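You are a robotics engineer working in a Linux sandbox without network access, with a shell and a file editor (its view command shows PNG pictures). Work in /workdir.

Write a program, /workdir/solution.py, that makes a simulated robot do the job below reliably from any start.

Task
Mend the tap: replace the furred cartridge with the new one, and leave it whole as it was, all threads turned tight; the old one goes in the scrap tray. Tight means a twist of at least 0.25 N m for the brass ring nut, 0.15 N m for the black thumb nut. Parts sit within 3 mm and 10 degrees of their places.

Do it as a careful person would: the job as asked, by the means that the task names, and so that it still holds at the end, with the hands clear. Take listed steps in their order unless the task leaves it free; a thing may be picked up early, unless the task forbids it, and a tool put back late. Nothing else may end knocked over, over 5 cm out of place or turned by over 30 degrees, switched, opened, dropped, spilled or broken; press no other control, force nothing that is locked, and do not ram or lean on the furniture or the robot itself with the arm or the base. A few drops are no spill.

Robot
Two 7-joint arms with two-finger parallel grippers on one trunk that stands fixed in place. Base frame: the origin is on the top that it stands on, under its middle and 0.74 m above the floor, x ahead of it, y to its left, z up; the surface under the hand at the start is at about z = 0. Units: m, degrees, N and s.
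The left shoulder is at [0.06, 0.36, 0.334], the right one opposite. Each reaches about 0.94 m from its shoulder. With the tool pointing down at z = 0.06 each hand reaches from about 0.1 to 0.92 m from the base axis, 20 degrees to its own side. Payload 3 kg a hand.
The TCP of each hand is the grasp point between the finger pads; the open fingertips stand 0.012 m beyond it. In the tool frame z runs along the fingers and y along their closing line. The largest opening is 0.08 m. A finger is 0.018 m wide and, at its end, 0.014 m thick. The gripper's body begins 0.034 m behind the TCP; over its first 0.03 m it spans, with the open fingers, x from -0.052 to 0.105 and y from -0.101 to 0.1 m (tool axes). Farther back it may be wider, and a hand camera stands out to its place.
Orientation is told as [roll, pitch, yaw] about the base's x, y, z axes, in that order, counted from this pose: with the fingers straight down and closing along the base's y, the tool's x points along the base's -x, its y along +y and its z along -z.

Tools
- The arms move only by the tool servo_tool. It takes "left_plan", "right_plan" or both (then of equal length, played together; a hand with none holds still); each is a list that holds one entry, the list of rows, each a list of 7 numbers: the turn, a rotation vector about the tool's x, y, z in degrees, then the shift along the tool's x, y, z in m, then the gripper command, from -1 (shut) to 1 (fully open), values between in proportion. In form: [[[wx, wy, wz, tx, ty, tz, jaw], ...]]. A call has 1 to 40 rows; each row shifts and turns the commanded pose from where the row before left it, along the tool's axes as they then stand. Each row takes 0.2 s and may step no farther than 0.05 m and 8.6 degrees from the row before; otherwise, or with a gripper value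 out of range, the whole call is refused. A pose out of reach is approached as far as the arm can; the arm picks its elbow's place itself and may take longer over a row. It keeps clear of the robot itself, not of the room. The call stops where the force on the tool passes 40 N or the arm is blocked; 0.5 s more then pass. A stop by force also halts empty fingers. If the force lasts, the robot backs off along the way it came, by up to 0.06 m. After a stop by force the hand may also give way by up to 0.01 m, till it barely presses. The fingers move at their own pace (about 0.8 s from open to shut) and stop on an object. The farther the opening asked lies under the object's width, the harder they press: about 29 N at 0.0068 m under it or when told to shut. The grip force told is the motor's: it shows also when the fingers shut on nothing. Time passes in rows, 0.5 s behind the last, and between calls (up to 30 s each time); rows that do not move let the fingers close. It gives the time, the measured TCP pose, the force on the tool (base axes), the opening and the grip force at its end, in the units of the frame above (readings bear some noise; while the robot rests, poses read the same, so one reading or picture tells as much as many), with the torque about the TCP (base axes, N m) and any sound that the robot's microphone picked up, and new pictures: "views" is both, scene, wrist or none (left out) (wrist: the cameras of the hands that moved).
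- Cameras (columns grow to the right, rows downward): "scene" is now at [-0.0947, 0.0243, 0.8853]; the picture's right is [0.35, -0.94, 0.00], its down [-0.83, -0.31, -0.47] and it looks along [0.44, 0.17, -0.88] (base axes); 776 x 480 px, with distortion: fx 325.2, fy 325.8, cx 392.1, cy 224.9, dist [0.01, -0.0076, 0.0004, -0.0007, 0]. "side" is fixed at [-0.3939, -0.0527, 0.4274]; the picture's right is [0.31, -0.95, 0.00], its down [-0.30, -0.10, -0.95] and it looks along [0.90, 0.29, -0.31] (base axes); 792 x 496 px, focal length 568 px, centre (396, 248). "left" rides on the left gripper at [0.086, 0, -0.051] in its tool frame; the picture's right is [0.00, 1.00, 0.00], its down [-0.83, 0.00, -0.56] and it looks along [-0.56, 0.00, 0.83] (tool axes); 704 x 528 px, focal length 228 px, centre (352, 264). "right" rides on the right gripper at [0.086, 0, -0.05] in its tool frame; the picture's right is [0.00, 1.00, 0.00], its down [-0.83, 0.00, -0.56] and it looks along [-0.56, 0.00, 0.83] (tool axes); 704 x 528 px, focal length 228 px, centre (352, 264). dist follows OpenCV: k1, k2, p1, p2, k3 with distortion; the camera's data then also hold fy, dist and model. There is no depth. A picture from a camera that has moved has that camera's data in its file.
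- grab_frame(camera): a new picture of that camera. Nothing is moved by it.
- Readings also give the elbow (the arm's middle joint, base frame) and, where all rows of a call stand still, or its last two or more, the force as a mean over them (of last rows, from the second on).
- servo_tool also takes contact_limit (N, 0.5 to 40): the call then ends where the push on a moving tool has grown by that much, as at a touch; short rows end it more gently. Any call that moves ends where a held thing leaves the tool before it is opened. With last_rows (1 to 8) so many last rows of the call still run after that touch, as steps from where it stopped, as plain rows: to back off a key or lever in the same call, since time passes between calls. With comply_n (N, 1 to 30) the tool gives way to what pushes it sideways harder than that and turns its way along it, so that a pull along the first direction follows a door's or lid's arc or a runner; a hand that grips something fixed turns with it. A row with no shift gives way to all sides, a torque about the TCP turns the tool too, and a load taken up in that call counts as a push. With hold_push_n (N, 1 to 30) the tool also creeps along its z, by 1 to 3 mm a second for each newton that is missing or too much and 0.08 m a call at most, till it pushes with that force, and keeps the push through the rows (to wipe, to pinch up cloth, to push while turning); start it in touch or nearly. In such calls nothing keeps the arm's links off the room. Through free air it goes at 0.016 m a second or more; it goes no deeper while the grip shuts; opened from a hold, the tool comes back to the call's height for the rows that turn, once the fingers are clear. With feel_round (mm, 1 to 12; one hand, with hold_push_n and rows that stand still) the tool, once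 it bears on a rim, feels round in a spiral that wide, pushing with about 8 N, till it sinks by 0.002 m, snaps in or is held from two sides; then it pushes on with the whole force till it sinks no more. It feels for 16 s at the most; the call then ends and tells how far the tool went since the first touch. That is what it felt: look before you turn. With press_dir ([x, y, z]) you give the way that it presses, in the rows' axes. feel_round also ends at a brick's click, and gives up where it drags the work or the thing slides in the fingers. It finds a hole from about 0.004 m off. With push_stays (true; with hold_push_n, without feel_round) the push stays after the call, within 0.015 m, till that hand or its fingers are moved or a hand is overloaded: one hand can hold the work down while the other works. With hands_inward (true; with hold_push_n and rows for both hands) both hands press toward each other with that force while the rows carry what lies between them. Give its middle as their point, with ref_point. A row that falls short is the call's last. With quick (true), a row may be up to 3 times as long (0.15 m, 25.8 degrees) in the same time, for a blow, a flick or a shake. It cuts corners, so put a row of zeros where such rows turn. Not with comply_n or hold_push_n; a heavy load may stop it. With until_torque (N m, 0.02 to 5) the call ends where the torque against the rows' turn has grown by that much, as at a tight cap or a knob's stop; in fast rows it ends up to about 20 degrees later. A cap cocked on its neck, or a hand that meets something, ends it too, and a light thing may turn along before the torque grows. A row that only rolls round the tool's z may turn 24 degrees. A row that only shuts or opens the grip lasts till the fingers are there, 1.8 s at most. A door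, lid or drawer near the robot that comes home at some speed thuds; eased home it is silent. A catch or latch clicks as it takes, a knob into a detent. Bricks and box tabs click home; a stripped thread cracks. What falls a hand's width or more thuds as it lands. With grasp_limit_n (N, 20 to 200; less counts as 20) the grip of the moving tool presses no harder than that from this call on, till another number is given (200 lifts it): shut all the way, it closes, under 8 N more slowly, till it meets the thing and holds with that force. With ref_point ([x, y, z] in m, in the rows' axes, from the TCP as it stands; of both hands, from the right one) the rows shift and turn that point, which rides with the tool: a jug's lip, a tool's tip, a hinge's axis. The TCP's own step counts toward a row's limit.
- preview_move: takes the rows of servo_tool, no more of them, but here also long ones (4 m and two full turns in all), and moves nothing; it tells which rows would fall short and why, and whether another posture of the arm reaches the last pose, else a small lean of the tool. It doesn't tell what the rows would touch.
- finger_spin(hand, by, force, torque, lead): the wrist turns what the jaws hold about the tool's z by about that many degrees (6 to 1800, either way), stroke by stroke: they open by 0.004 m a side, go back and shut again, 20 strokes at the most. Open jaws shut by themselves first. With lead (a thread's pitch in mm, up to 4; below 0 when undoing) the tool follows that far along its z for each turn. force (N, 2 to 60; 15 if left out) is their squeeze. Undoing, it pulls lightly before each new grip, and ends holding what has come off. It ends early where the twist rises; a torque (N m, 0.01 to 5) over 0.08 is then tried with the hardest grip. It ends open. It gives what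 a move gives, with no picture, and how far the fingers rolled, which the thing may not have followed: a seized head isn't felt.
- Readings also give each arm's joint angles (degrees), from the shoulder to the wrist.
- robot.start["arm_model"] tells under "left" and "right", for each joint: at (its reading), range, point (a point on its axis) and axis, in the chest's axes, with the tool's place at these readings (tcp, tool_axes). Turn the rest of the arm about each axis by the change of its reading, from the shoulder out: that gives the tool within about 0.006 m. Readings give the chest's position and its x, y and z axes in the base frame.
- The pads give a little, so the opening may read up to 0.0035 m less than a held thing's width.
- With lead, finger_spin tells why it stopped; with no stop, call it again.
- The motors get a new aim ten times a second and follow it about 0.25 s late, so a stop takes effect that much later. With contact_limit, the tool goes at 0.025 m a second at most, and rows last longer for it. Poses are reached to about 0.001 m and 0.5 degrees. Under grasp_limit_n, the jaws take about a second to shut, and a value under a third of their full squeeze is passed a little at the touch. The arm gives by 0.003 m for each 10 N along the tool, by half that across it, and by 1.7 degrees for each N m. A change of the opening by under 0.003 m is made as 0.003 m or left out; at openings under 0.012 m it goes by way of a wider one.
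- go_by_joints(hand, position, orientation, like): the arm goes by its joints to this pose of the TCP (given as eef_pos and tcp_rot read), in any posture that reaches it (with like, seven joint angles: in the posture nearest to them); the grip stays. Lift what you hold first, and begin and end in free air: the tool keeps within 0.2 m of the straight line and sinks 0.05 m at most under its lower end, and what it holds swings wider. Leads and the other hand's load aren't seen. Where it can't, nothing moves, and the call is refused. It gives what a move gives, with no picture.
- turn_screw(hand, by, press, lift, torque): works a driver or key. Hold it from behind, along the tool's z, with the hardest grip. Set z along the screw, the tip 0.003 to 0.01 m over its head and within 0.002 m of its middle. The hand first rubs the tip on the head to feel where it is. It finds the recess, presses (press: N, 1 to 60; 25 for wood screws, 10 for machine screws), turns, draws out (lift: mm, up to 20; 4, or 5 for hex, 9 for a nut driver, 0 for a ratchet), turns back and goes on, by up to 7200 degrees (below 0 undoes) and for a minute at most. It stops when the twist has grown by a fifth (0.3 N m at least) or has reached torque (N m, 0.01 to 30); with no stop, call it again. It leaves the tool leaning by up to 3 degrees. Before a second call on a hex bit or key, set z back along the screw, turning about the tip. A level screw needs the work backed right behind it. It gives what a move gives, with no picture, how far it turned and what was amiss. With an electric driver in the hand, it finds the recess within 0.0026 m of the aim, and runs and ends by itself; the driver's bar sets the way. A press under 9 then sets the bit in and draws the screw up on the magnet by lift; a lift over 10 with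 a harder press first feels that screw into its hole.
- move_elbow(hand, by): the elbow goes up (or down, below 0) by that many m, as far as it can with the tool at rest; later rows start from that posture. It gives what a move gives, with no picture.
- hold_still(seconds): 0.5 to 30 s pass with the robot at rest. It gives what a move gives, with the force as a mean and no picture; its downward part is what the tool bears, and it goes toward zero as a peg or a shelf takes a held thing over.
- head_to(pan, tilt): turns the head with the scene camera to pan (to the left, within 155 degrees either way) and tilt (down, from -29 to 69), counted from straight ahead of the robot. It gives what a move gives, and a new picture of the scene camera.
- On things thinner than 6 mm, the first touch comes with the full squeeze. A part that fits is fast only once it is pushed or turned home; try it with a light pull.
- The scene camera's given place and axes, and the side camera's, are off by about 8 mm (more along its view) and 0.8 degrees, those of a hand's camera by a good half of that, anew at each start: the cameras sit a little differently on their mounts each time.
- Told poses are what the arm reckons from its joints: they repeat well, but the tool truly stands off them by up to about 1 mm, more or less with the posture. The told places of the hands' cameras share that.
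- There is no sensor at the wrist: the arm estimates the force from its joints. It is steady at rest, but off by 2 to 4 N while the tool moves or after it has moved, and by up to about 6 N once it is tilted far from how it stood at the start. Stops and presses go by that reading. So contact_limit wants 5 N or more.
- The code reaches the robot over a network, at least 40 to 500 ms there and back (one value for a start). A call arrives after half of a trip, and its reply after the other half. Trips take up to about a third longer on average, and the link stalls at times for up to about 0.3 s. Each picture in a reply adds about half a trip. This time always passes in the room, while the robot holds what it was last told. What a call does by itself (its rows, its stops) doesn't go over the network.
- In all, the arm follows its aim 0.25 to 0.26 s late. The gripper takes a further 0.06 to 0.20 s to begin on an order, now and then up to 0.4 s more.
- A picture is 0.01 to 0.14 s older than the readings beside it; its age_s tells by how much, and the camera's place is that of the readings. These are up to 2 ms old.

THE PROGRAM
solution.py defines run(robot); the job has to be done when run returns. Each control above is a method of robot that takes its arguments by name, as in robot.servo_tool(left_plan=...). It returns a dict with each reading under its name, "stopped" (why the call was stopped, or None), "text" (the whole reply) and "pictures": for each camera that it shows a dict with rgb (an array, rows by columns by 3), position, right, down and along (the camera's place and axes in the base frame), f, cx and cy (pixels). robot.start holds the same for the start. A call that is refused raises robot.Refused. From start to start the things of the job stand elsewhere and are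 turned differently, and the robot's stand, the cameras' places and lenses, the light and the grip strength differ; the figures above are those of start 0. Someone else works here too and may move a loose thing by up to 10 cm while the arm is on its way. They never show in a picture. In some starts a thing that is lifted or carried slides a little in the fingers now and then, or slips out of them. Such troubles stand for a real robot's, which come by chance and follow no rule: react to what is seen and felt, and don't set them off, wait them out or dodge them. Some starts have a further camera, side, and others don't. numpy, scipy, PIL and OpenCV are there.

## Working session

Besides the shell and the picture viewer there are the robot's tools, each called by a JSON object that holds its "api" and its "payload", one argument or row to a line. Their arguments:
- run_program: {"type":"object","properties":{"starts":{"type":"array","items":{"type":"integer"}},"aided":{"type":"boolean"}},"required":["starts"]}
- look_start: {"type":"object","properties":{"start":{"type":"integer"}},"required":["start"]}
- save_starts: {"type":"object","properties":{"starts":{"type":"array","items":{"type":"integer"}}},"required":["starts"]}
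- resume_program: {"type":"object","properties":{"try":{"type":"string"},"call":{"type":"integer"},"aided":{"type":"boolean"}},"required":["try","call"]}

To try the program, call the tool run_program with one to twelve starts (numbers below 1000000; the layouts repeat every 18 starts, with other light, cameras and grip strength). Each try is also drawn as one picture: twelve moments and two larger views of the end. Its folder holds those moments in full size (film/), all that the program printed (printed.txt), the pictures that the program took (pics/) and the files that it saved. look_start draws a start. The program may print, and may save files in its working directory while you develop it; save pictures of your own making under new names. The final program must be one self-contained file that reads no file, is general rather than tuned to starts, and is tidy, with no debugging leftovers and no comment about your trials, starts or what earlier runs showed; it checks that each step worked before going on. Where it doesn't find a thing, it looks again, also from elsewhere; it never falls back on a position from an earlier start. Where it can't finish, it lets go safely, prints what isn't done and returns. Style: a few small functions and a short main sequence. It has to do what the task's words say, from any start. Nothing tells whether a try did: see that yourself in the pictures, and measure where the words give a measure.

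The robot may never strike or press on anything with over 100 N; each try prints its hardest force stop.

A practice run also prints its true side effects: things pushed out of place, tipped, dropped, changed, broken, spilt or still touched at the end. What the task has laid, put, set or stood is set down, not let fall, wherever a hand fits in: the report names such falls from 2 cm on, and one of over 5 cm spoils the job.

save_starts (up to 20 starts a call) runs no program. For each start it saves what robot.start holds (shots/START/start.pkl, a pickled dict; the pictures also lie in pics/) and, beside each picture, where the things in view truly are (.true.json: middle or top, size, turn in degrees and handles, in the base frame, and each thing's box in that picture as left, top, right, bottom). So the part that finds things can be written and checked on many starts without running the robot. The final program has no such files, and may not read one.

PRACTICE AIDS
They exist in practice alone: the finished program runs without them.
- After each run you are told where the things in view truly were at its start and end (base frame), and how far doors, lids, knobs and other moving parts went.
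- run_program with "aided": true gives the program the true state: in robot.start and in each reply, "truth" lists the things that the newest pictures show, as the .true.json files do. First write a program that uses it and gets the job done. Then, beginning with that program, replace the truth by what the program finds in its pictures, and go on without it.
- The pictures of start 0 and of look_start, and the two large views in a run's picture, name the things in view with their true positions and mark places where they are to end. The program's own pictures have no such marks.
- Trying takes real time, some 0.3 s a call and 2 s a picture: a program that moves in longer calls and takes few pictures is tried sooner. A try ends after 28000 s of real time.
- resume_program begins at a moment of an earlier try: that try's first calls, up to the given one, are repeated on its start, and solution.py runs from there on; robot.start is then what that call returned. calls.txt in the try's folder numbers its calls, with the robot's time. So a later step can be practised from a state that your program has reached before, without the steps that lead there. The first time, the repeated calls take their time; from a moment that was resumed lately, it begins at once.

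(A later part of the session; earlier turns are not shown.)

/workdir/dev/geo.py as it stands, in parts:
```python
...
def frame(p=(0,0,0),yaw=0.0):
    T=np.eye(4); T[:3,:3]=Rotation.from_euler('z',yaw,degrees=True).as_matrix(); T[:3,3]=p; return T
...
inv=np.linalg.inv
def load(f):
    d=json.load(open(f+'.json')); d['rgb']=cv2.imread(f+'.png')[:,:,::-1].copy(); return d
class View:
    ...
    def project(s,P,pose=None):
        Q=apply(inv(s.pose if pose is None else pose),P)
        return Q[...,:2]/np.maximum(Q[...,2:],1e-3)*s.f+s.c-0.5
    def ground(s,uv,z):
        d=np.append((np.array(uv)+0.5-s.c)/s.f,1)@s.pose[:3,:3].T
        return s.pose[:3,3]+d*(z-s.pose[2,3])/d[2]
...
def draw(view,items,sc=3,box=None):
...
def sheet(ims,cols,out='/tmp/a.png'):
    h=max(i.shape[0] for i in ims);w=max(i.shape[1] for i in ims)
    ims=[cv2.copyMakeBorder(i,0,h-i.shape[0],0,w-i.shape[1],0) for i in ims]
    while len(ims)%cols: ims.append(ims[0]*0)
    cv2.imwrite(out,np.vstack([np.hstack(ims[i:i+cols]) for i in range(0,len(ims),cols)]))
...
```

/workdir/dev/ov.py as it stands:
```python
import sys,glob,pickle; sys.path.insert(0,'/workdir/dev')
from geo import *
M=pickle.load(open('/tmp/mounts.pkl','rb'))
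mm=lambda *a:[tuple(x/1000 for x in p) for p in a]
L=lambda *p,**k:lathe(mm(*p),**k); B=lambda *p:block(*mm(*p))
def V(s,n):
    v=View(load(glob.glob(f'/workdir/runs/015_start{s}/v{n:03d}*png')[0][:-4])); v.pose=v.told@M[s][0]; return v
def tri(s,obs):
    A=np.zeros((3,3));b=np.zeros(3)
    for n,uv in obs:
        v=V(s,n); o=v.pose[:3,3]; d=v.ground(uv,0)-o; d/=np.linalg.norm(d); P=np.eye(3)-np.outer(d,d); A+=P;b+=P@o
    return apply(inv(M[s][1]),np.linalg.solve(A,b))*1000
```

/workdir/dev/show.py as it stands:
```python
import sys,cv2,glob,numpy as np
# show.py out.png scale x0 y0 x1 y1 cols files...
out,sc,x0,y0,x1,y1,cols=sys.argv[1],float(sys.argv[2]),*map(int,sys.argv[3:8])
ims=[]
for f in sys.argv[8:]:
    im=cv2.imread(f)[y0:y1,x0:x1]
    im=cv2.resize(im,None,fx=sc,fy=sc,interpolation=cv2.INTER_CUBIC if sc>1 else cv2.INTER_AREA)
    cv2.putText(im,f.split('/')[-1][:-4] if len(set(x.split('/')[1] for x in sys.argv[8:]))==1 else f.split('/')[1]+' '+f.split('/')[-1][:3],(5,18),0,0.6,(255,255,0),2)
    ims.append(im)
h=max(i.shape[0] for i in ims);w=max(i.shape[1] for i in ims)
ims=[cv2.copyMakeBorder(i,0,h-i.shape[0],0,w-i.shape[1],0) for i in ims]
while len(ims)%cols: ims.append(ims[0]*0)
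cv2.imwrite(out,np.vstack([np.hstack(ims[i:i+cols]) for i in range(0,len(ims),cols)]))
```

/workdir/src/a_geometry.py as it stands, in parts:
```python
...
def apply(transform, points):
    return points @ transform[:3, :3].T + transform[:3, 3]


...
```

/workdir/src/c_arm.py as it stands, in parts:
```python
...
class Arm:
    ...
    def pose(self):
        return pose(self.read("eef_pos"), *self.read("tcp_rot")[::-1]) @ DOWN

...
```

View /tmp/a.png

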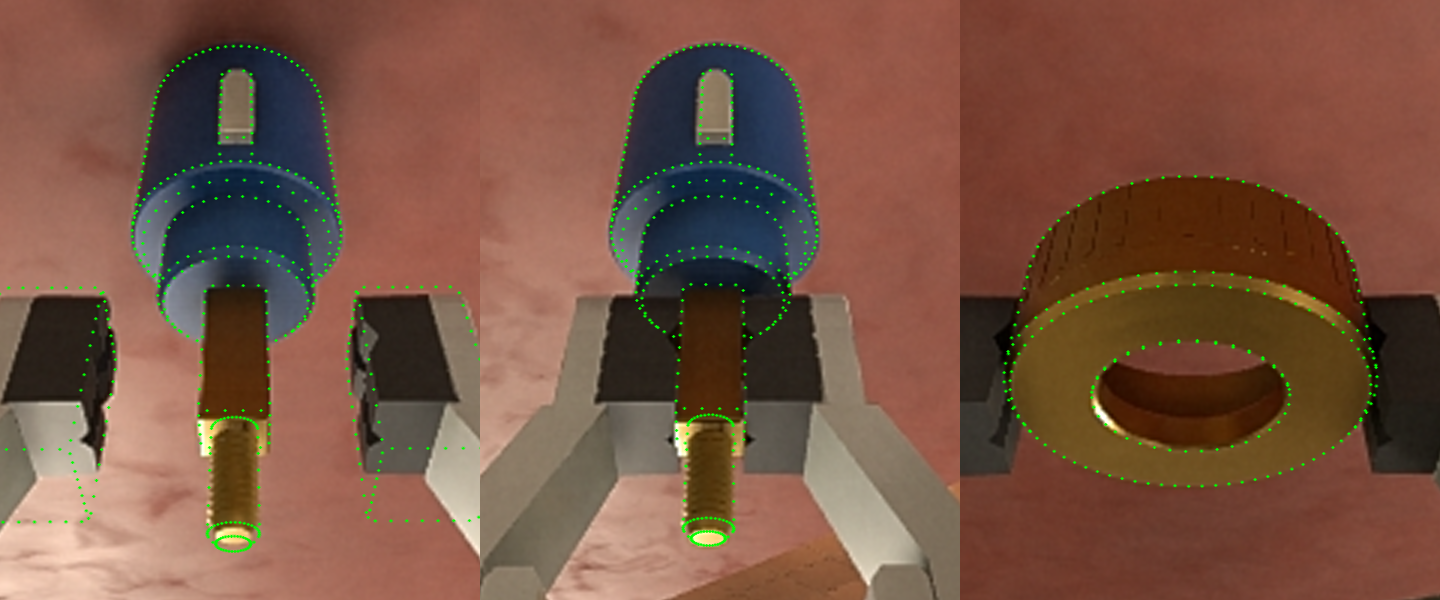

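```bash
cd /workdir && cat > /tmp/o.py <<'E'
import sys; sys.path.insert(0,'/workdir/dev')
from ov import *
rows={}
for n in range(18):
  for c in ('scene','left','right'):
    f=f'/workdir/shots/{n}/pics/000_{c}'; v=View(load(f)); T={t['name']:t for t in json.load(open(f+'.true.json'))['things']}
    im=v.img; a,b=im[...,0]-im[...,1],im[...,2]-im[...,1]
    uv=v.project(np.array([(x,y,0) for x in np.arange(.1,.6,.01) for y in np.arange(-.35,.35,.01)])).round().astype(int)
    uv=uv[(uv>0).all(1)&(uv<[im.shape[1],455]).all(1)]; F=np.dstack([a,b,im[...,1]]); S=F[uv[:,1],uv[:,0]]
    red=(S[:,0]-S[:,0].min()>0)&(S[:,0]+S[:,1]>.2)
    if red.sum()<50: print('few',n,c); continue
    ref=np.median(S[red],0); rows.setdefault('ref '+c[0],[]).append(ref); rows.setdefault('table',[]).extend(S[red]-ref)
    def samp(k,name,pts,z=0):
        if name not in T: return
        t=T[name]; P=apply(frame((*t.get('centre',t.get('top'))[:2],0),t['yaw']),np.array(pts)/1000); u=v.project(P).round().astype(int); u=u[(u>0).all(1)&(u<[im.shape[1],455]).all(1)]
        if len(u): rows.setdefault(k,[]).append(np.median(F[u[:,1],u[:,0]],0)-ref)
    samp('wood','black thumb nut',[(x,y,18) for x in(-45,-20,20,45) for y in(-40,40)])
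    samp('yellow','scrap tray',[(x,y,5) for x in(-30,0,30) for y in(-20,0,20)])
    samp('white','leaflet',[(x,-96+134*k,265*k) for x in range(-200,200,20) for k in(.05,.3,.5)])
    samp('blue','cartridge',[(0,0,z) for z in (10,15,20,25)])
    samp('black','black thumb nut',[(0,0,160)])
    samp('spout','black thumb nut',[(x,0,63) for x in(110,120,130)])
    u=v.project(np.array([[-.2,.6,-.74],[0,.9,-.74],[-.2,-.6,-.74],[0,-.9,-.74]]))
for k,r in rows.items(): r=np.array(r); print('%-8s'%k,len(r),*[np.percentile(r[:,i],[2,10,50,90,98]).round(2) for i in range(3)])
E
python /tmp/o.py; python - <<'E'
import cv2,numpy as np
for f,pts in [('runs/015_start7/v054_left_brass_ring_nut',{'table':(250,250),'sheen':(360,420),'brass top':(325,240),'brass side':(348,210),'chrome':(470,240),'black':(422,125)}),('runs/015_start7/v075_open_cartridge',{'table':(250,250),'blue':(335,280),'blue top':(322,318),'lug':(349,273),'stem':(348,355),'stud':(347,405)}),('runs/015_start7/v065_left_furred_cartridge',{'table':(250,300),'beige':(348,255),'yellow':(300,230),'stem':(348,280)}),('runs/015_start7/v015_held_black_thumb_nut',{'table':(250,300),'floor':(230,410),'robot':(450,370),'hub':(330,285),'wood':(310,190)})]:
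    im=np.log(cv2.blur(cv2.imread('/workdir/'+f+'.png')[:,:,::-1].astype(np.float32),(3,3))+12); F=np.dstack([im[...,0]-im[...,1],im[...,2]-im[...,1],im[...,1]])
    print({k:(F[y,x]-F[pts['table'][1],pts['table'][0]]*(k!='table')).round(2).tolist() for k,(x,y) in pts.items()}.__repr__().replace('000000','').replace('999999','')[:900])
E
```

```text
ref s    18 [0.48 0.54 0.57 0.62 0.63] [-0.23 -0.23 -0.2  -0.15 -0.11] [4.06 4.08 4.24 4.32 4.36]
table    86616 [-0.11 -0.05  0.    0.04  0.07] [-0.06 -0.03  0.    0.03  0.05] [-0.44 -0.25  0.    0.17  0.3 ]
wood     54 [-0.36 -0.34 -0.3  -0.25 -0.17] [-0.19 -0.16 -0.12 -0.03 -0.01] [0.13 0.23 0.42 0.57 0.64]
white    54 [-0.53 -0.49 -0.47 -0.44 -0.42] [0.05 0.05 0.07 0.08 0.09] [0.7  0.87 0.99 1.1  1.19]
blue     43 [-1.06 -0.98 -0.86 -0.55 -0.38] [0.25 0.39 0.56 0.6  0.64] [-0.56 -0.38  0.    0.32  0.47]
black    42 [-0.5  -0.5  -0.46 -0.41 -0.24] [0.02 0.05 0.09 0.12 0.14] [-0.48 -0.38 -0.25  0.03  0.25]
spout    44 [-0.51 -0.46 -0.42 -0.27 -0.02] [-0.02 -0.    0.03  0.08  0.14] [0.08 0.18 0.42 0.7  1.26]
ref l    18 [0.5  0.53 0.56 0.59 0.61] [-0.22 -0.21 -0.19 -0.14 -0.13] [4.12 4.16 4.31 4.43 4.46]
ref r    18 [0.49 0.49 0.53 0.6  0.64] [-0.23 -0.2  -0.17 -0.14 -0.11] [4.18 4.21 4.31 4.46 4.49]
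yellow   18 [-0.34 -0.34 -0.33 -0.32 -0.31] [-0.91 -0.87 -0.76 -0.49 -0.48] [0.73 0.74 0.77 0.83 0.86]
{'table': [0.5628474426, -0.20344348907, 4.309999942779541], 'sheen': [-0.33000001311302185, 0.07029802322, 0.6871525574], 'brass top': [-0.3123841858, -0.5623841858, 0.688079071], 'brass side': [0.11731779099, -0.5799999833106995, -0.5899999737739563], 'chrome': [-0.5628474426, 0.20298023224, 1.2200000286102295], 'black': [-0.5004632568, 0.10149011612, -0.1876158142]}
{'table': [0.46834465027, -0.17178813934, 4.579999923706055], 'blue': [-0.5799999833106995, 0.4376158142, -0.7495367432], 'blue top': [-0.49953674316, 0.25046325684, 0.27000001072883606], 'lug': [-0.3123841858, -0.029329447746, 0.17178813934], 'stem': [0.05865889549, -0.5628474426, -0.6100000143051147], 'stud': [-0.10149011612, -0.8500000238418579, -0.3435762787]}
{'table': [0.5299999713897705, -0.2188079071, 4.25], 'beige': [-0.38999998569488525, -0.07029802322, 1.0399999618530273], 'yellow': [-0.2811920929, -0.7504632568, 0.6252316284], 'stem': [-0.3435762787, -0.4371525574, 0.27000001072883606]}
{'table': [0.4064237213, -0.15596046448, 4.639999866485596], 'floor': [-0.019552965164, -0.20344348907, 0.11731779099], 'robot': [-0.3128474426, 0.019552965164, 0.47999998927116394], 'hub': [-0.3128474426, 0.009776482582, 0.5004632568], 'wood': [-0.15596046448, -0.1876158142, 0.10940395355]}
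```

```bash
cd /workdir && cat > /tmp/o.py <<'E'
import sys; sys.path.insert(0,'/workdir/dev')
from ov import *
C={'cartridge':(0,-.0015,.0395),'furred cartridge':(0,-.0015,.0395),'mixer lever':(.0305,0,.0106),'black thumb nut':(0,0,.0085),'chrome cover':(0,0,.014),'brass ring nut':(0,0,.0085)}
for s in (0,1,4,7,12,14,15):
    out=[];n=0
    for f in sorted(glob.glob(f'/workdir/runs/015_start{s}/v*held*json')):
        d=json.load(open(f)); t=[t for t in d['truth'] if t['name']==d['load']]
        if not t: out.append((f[-40:],'unseen')); continue
        t=t[0]; T=np.array(d['tool']); P=T@np.array(d['grasp']); e=T[:3,:3].T@(np.array(t['centre'])-apply(P,np.array(C[d['load']]))); n+=1
        dy=(t['yaw']-np.degrees(np.arctan2(P[1,0],P[0,0]))+180)%360-180
        if np.linalg.norm(e)>.002 or t['tilt']>2: out.append((f.split('/')[-1][1:4],d['load'][:9],(e*1000).round(1).tolist(),t['tilt'],round(dy)))
    print(s,n,out)
E
python /tmp/o.py; python dev/show.py /tmp/a.png 1.2 150 80 560 420 4 $(ls runs/015_start0/v*lost*png | head -4) $(ls runs/015_start1/v*lost*png | head -4)
```

```text
0 28 []
1 4 [('016', 'black thu', [0.5, 1.5, 1.9], 1, 0), ('017', 'black thu', [-0.2, 1.4, 1.6], 0, 1)]
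4 34 [('091', 'cartridge', [1.1, 0.2, 3.9], 0, 0), ('092', 'cartridge', [0.4, -0.4, 2.8], 1, 0), ('098', 'brass rin', [-6.3, 3.5, 102.1], 0, 6)]
7 33 []
12 15 []
14 9 []
15 32 [('012', 'black thu', [5.3, 0.5, -0.6], 0, 2), ('013', 'black thu', [5.3, 0.1, -0.8], 0, 1), ('071', 'cartridge', [0.3, -0.8, 2.0], 0, 1), ('072', 'cartridge', [0.3, -0.6, 2.1], 0, 0)]
```

View /tmp/a.png

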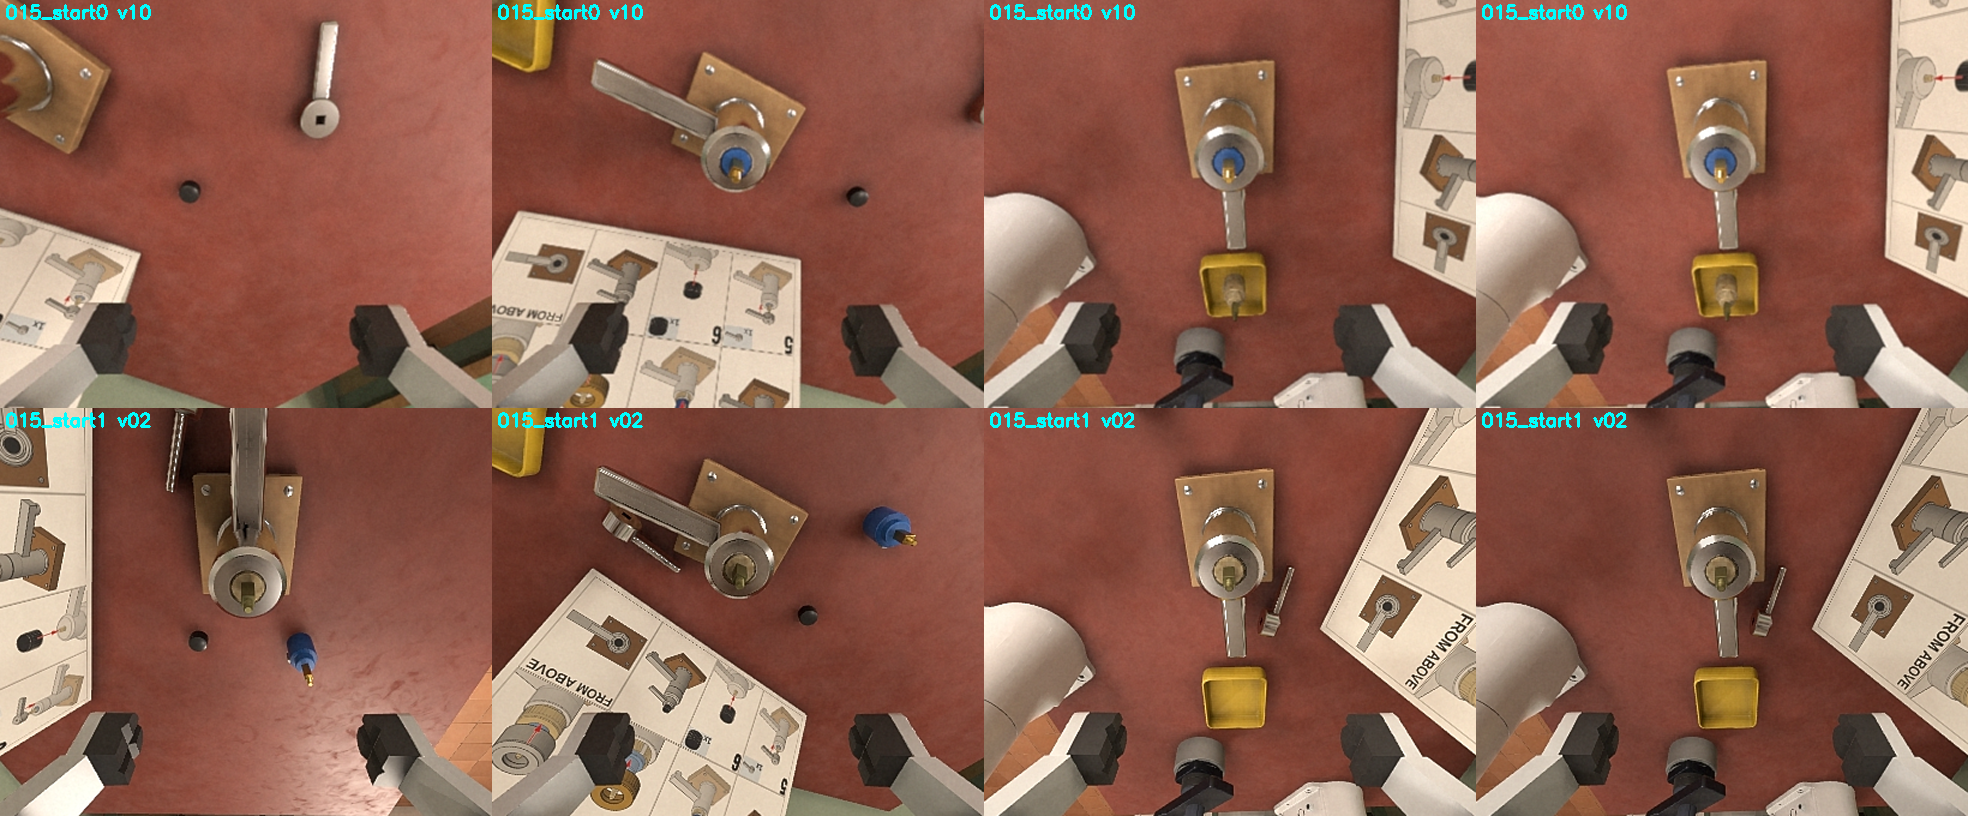

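```bash
cd /workdir && cat > /tmp/o.py <<'E'
import sys; sys.path.insert(0,'/workdir/dev')
from ov import *
hand=[B((-32,32),(-101,101),(-100,-34)),B((30,105),(-25,25),(-80,-34)),L((52,-130),(52,-64))]
ims=[]
for n,c,h in [(0,'side','left'),(7,'side','right'),(4,'side','left'),(3,'side','right'),(0,'right','left'),(16,'left','right')]:
    s=pickle.load(open(f'/workdir/shots/{n}/start.pkl','rb'))
    if c not in s['pictures']: continue
    v=View(s['pictures'][c]); T=np.eye(4); T[:3,:3]=Rotation.from_euler('xyz',s[h+'_tcp_rot'],degrees=True).as_matrix()@np.diag([-1,1,-1]); T[:3,3]=s[h+'_eef_pos']
    u=v.project(apply(T,np.array([0,0,-.05]))); 
    if 0<u[0]<790 and 0<u[1]<500: ims.append(draw(v,[(hand,T)],2.5,(max(0,u[0]-110),max(0,u[1]-90),u[0]+110,u[1]+70)))
sheet(ims,3)
E
python /tmp/o.py
```

```text
(no output)
```

View /tmp/a.png

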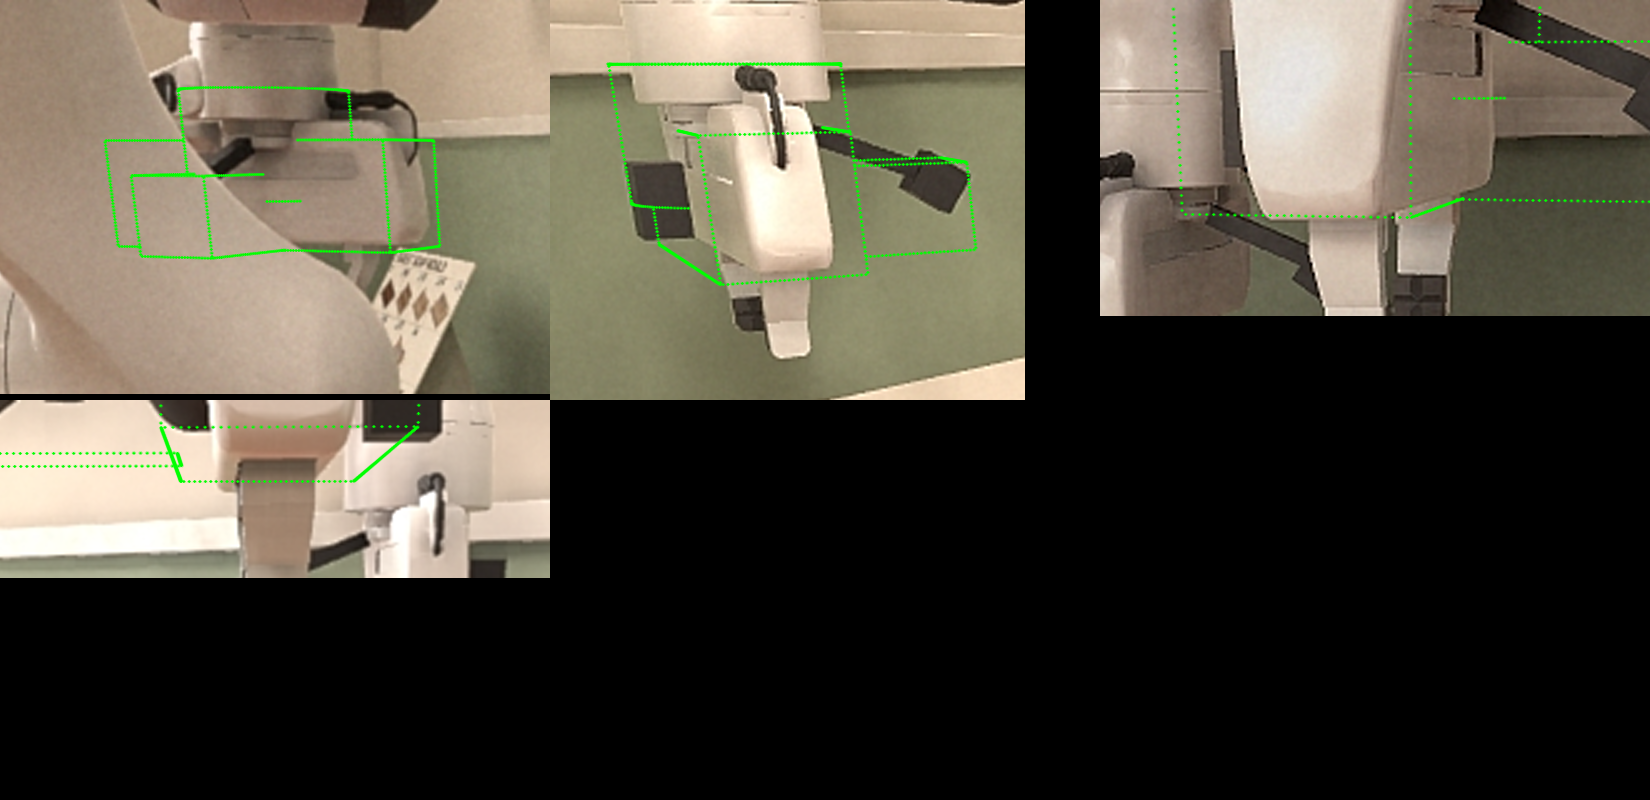

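```bash
cd /workdir && cat > /tmp/o.py <<'E'
import sys; sys.path.insert(0,'/workdir/dev')
from ov import *
from scipy.optimize import minimize
def score(v,P,D):
    T=np.array(v.pic['tool']); uv=v.project(apply(T,P)); d=v.project(apply(T,P+D*1e-4))-uv; n=d[:,::-1]*[1,-1]/np.linalg.norm(d,axis=1,keepdims=True)
    off=np.arange(-5,5.1,.125); at=(uv[:,None]+off[:,None]*n[:,None]).astype(np.float32); c=cv2.remap(v.img,at,None,cv2.INTER_CUBIC).mean(0)
    g=np.linalg.norm(c[4:]-c[:-4],axis=1); k=g.argmax(); 
    return off[2:-2][k],g[k],uv.mean(0)+n.mean(0)*off[2:-2][k]
def back(v,uv,axis,val):
    T=np.array(v.pic['tool']); o=apply(inv(T),v.pose[:3,3]); d=apply(inv(T),v.ground(uv,0))-o; return (o+d*(val/1000-o[axis])/d[axis])*1000
for s,n in [(7,2),(7,74),(7,39),(4,2),(15,2),(0,2),(14,2)]:
    v=V(s,n); g=v.pic['gap']*500; out=[]
    for sg in(1,-1):
        line=lambda a,b:(np.linspace(a,b,10)*[1,sg,1]/1000+[0,sg*g/1000,0],np.tile((np.array(b)-a)*[1,sg,1],(10,1)))
        for a,b,ax in [((9,3,11),(9,8,11),2),((9,3.5,-3.5),(9,8,-3.5),2),((9,10,9),(9,10,-2),1),((9,14,9),(9,14,0),1),((-9,3.5,-3.5),(-9,8,-3.5),0)]:
            o,gr,uv=score(v,*line(a,b)); p=back(v,uv,0,9) if ax else back(v,uv,2,-3.5); out.append('%5.1f(%.1f)'%(p[ax]*(sg if ax==1 else 1)-(g if ax==1 else 0),gr))
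    print(s,n,g*2,*out)
E
python /tmp/o.py; python dev/show.py /tmp/a.png 5 190 325 290 425 3 runs/015_start7/v002*png runs/015_start15/v002*png shots/9/pics/000_left.png
```

```text
7 2 79.9  10.5(0.5)  -4.5(0.2)   9.3(0.5)  14.4(0.3) -12.3(0.1)  10.3(0.3)  -4.6(0.0)   9.7(0.5)  14.7(0.3) -11.0(0.2)
7 74 35.4  10.6(0.5)  -4.4(0.3)   9.8(0.5)  14.8(0.1) -10.4(0.1)  10.7(0.6)  -4.3(0.6)   9.0(0.5)  13.9(0.1) -11.0(0.1)
7 39 74.80000000000001  10.2(0.6)  -4.8(0.3)   9.3(0.5)  14.3(0.1) -11.2(0.0)  10.4(0.4)  -4.9(0.2)   9.3(0.5)  14.3(0.2) -11.5(0.1)
4 2 80.0  10.4(0.6)  -4.5(0.4)   9.5(0.5)  14.1(0.0) -11.2(0.1)  10.6(0.4)  -4.6(0.2)   9.3(0.5)  13.9(0.1) -11.0(0.1)
15 2 80.10000000000001  10.1(0.3)  -4.9(0.1)   9.0(0.8)  13.8(0.7) -11.6(0.5)   9.7(0.8)  -5.3(0.0)   9.5(0.7)  16.0(0.1) -12.1(1.0)
0 2 80.0  10.7(0.4)  -4.1(0.2)  10.2(0.4)  15.5(0.1)  -9.9(0.0)   9.3(0.3)  -5.3(0.1)   8.1(0.4)  13.1(0.2) -12.1(0.2)
14 2 80.10000000000001  11.1(0.5)  -4.3(0.2)  10.7(0.6)  15.9(0.1) -10.9(0.1)   8.9(0.3)  -1.8(0.0)   8.3(0.6)  13.0(0.2) -12.9(0.0)
```

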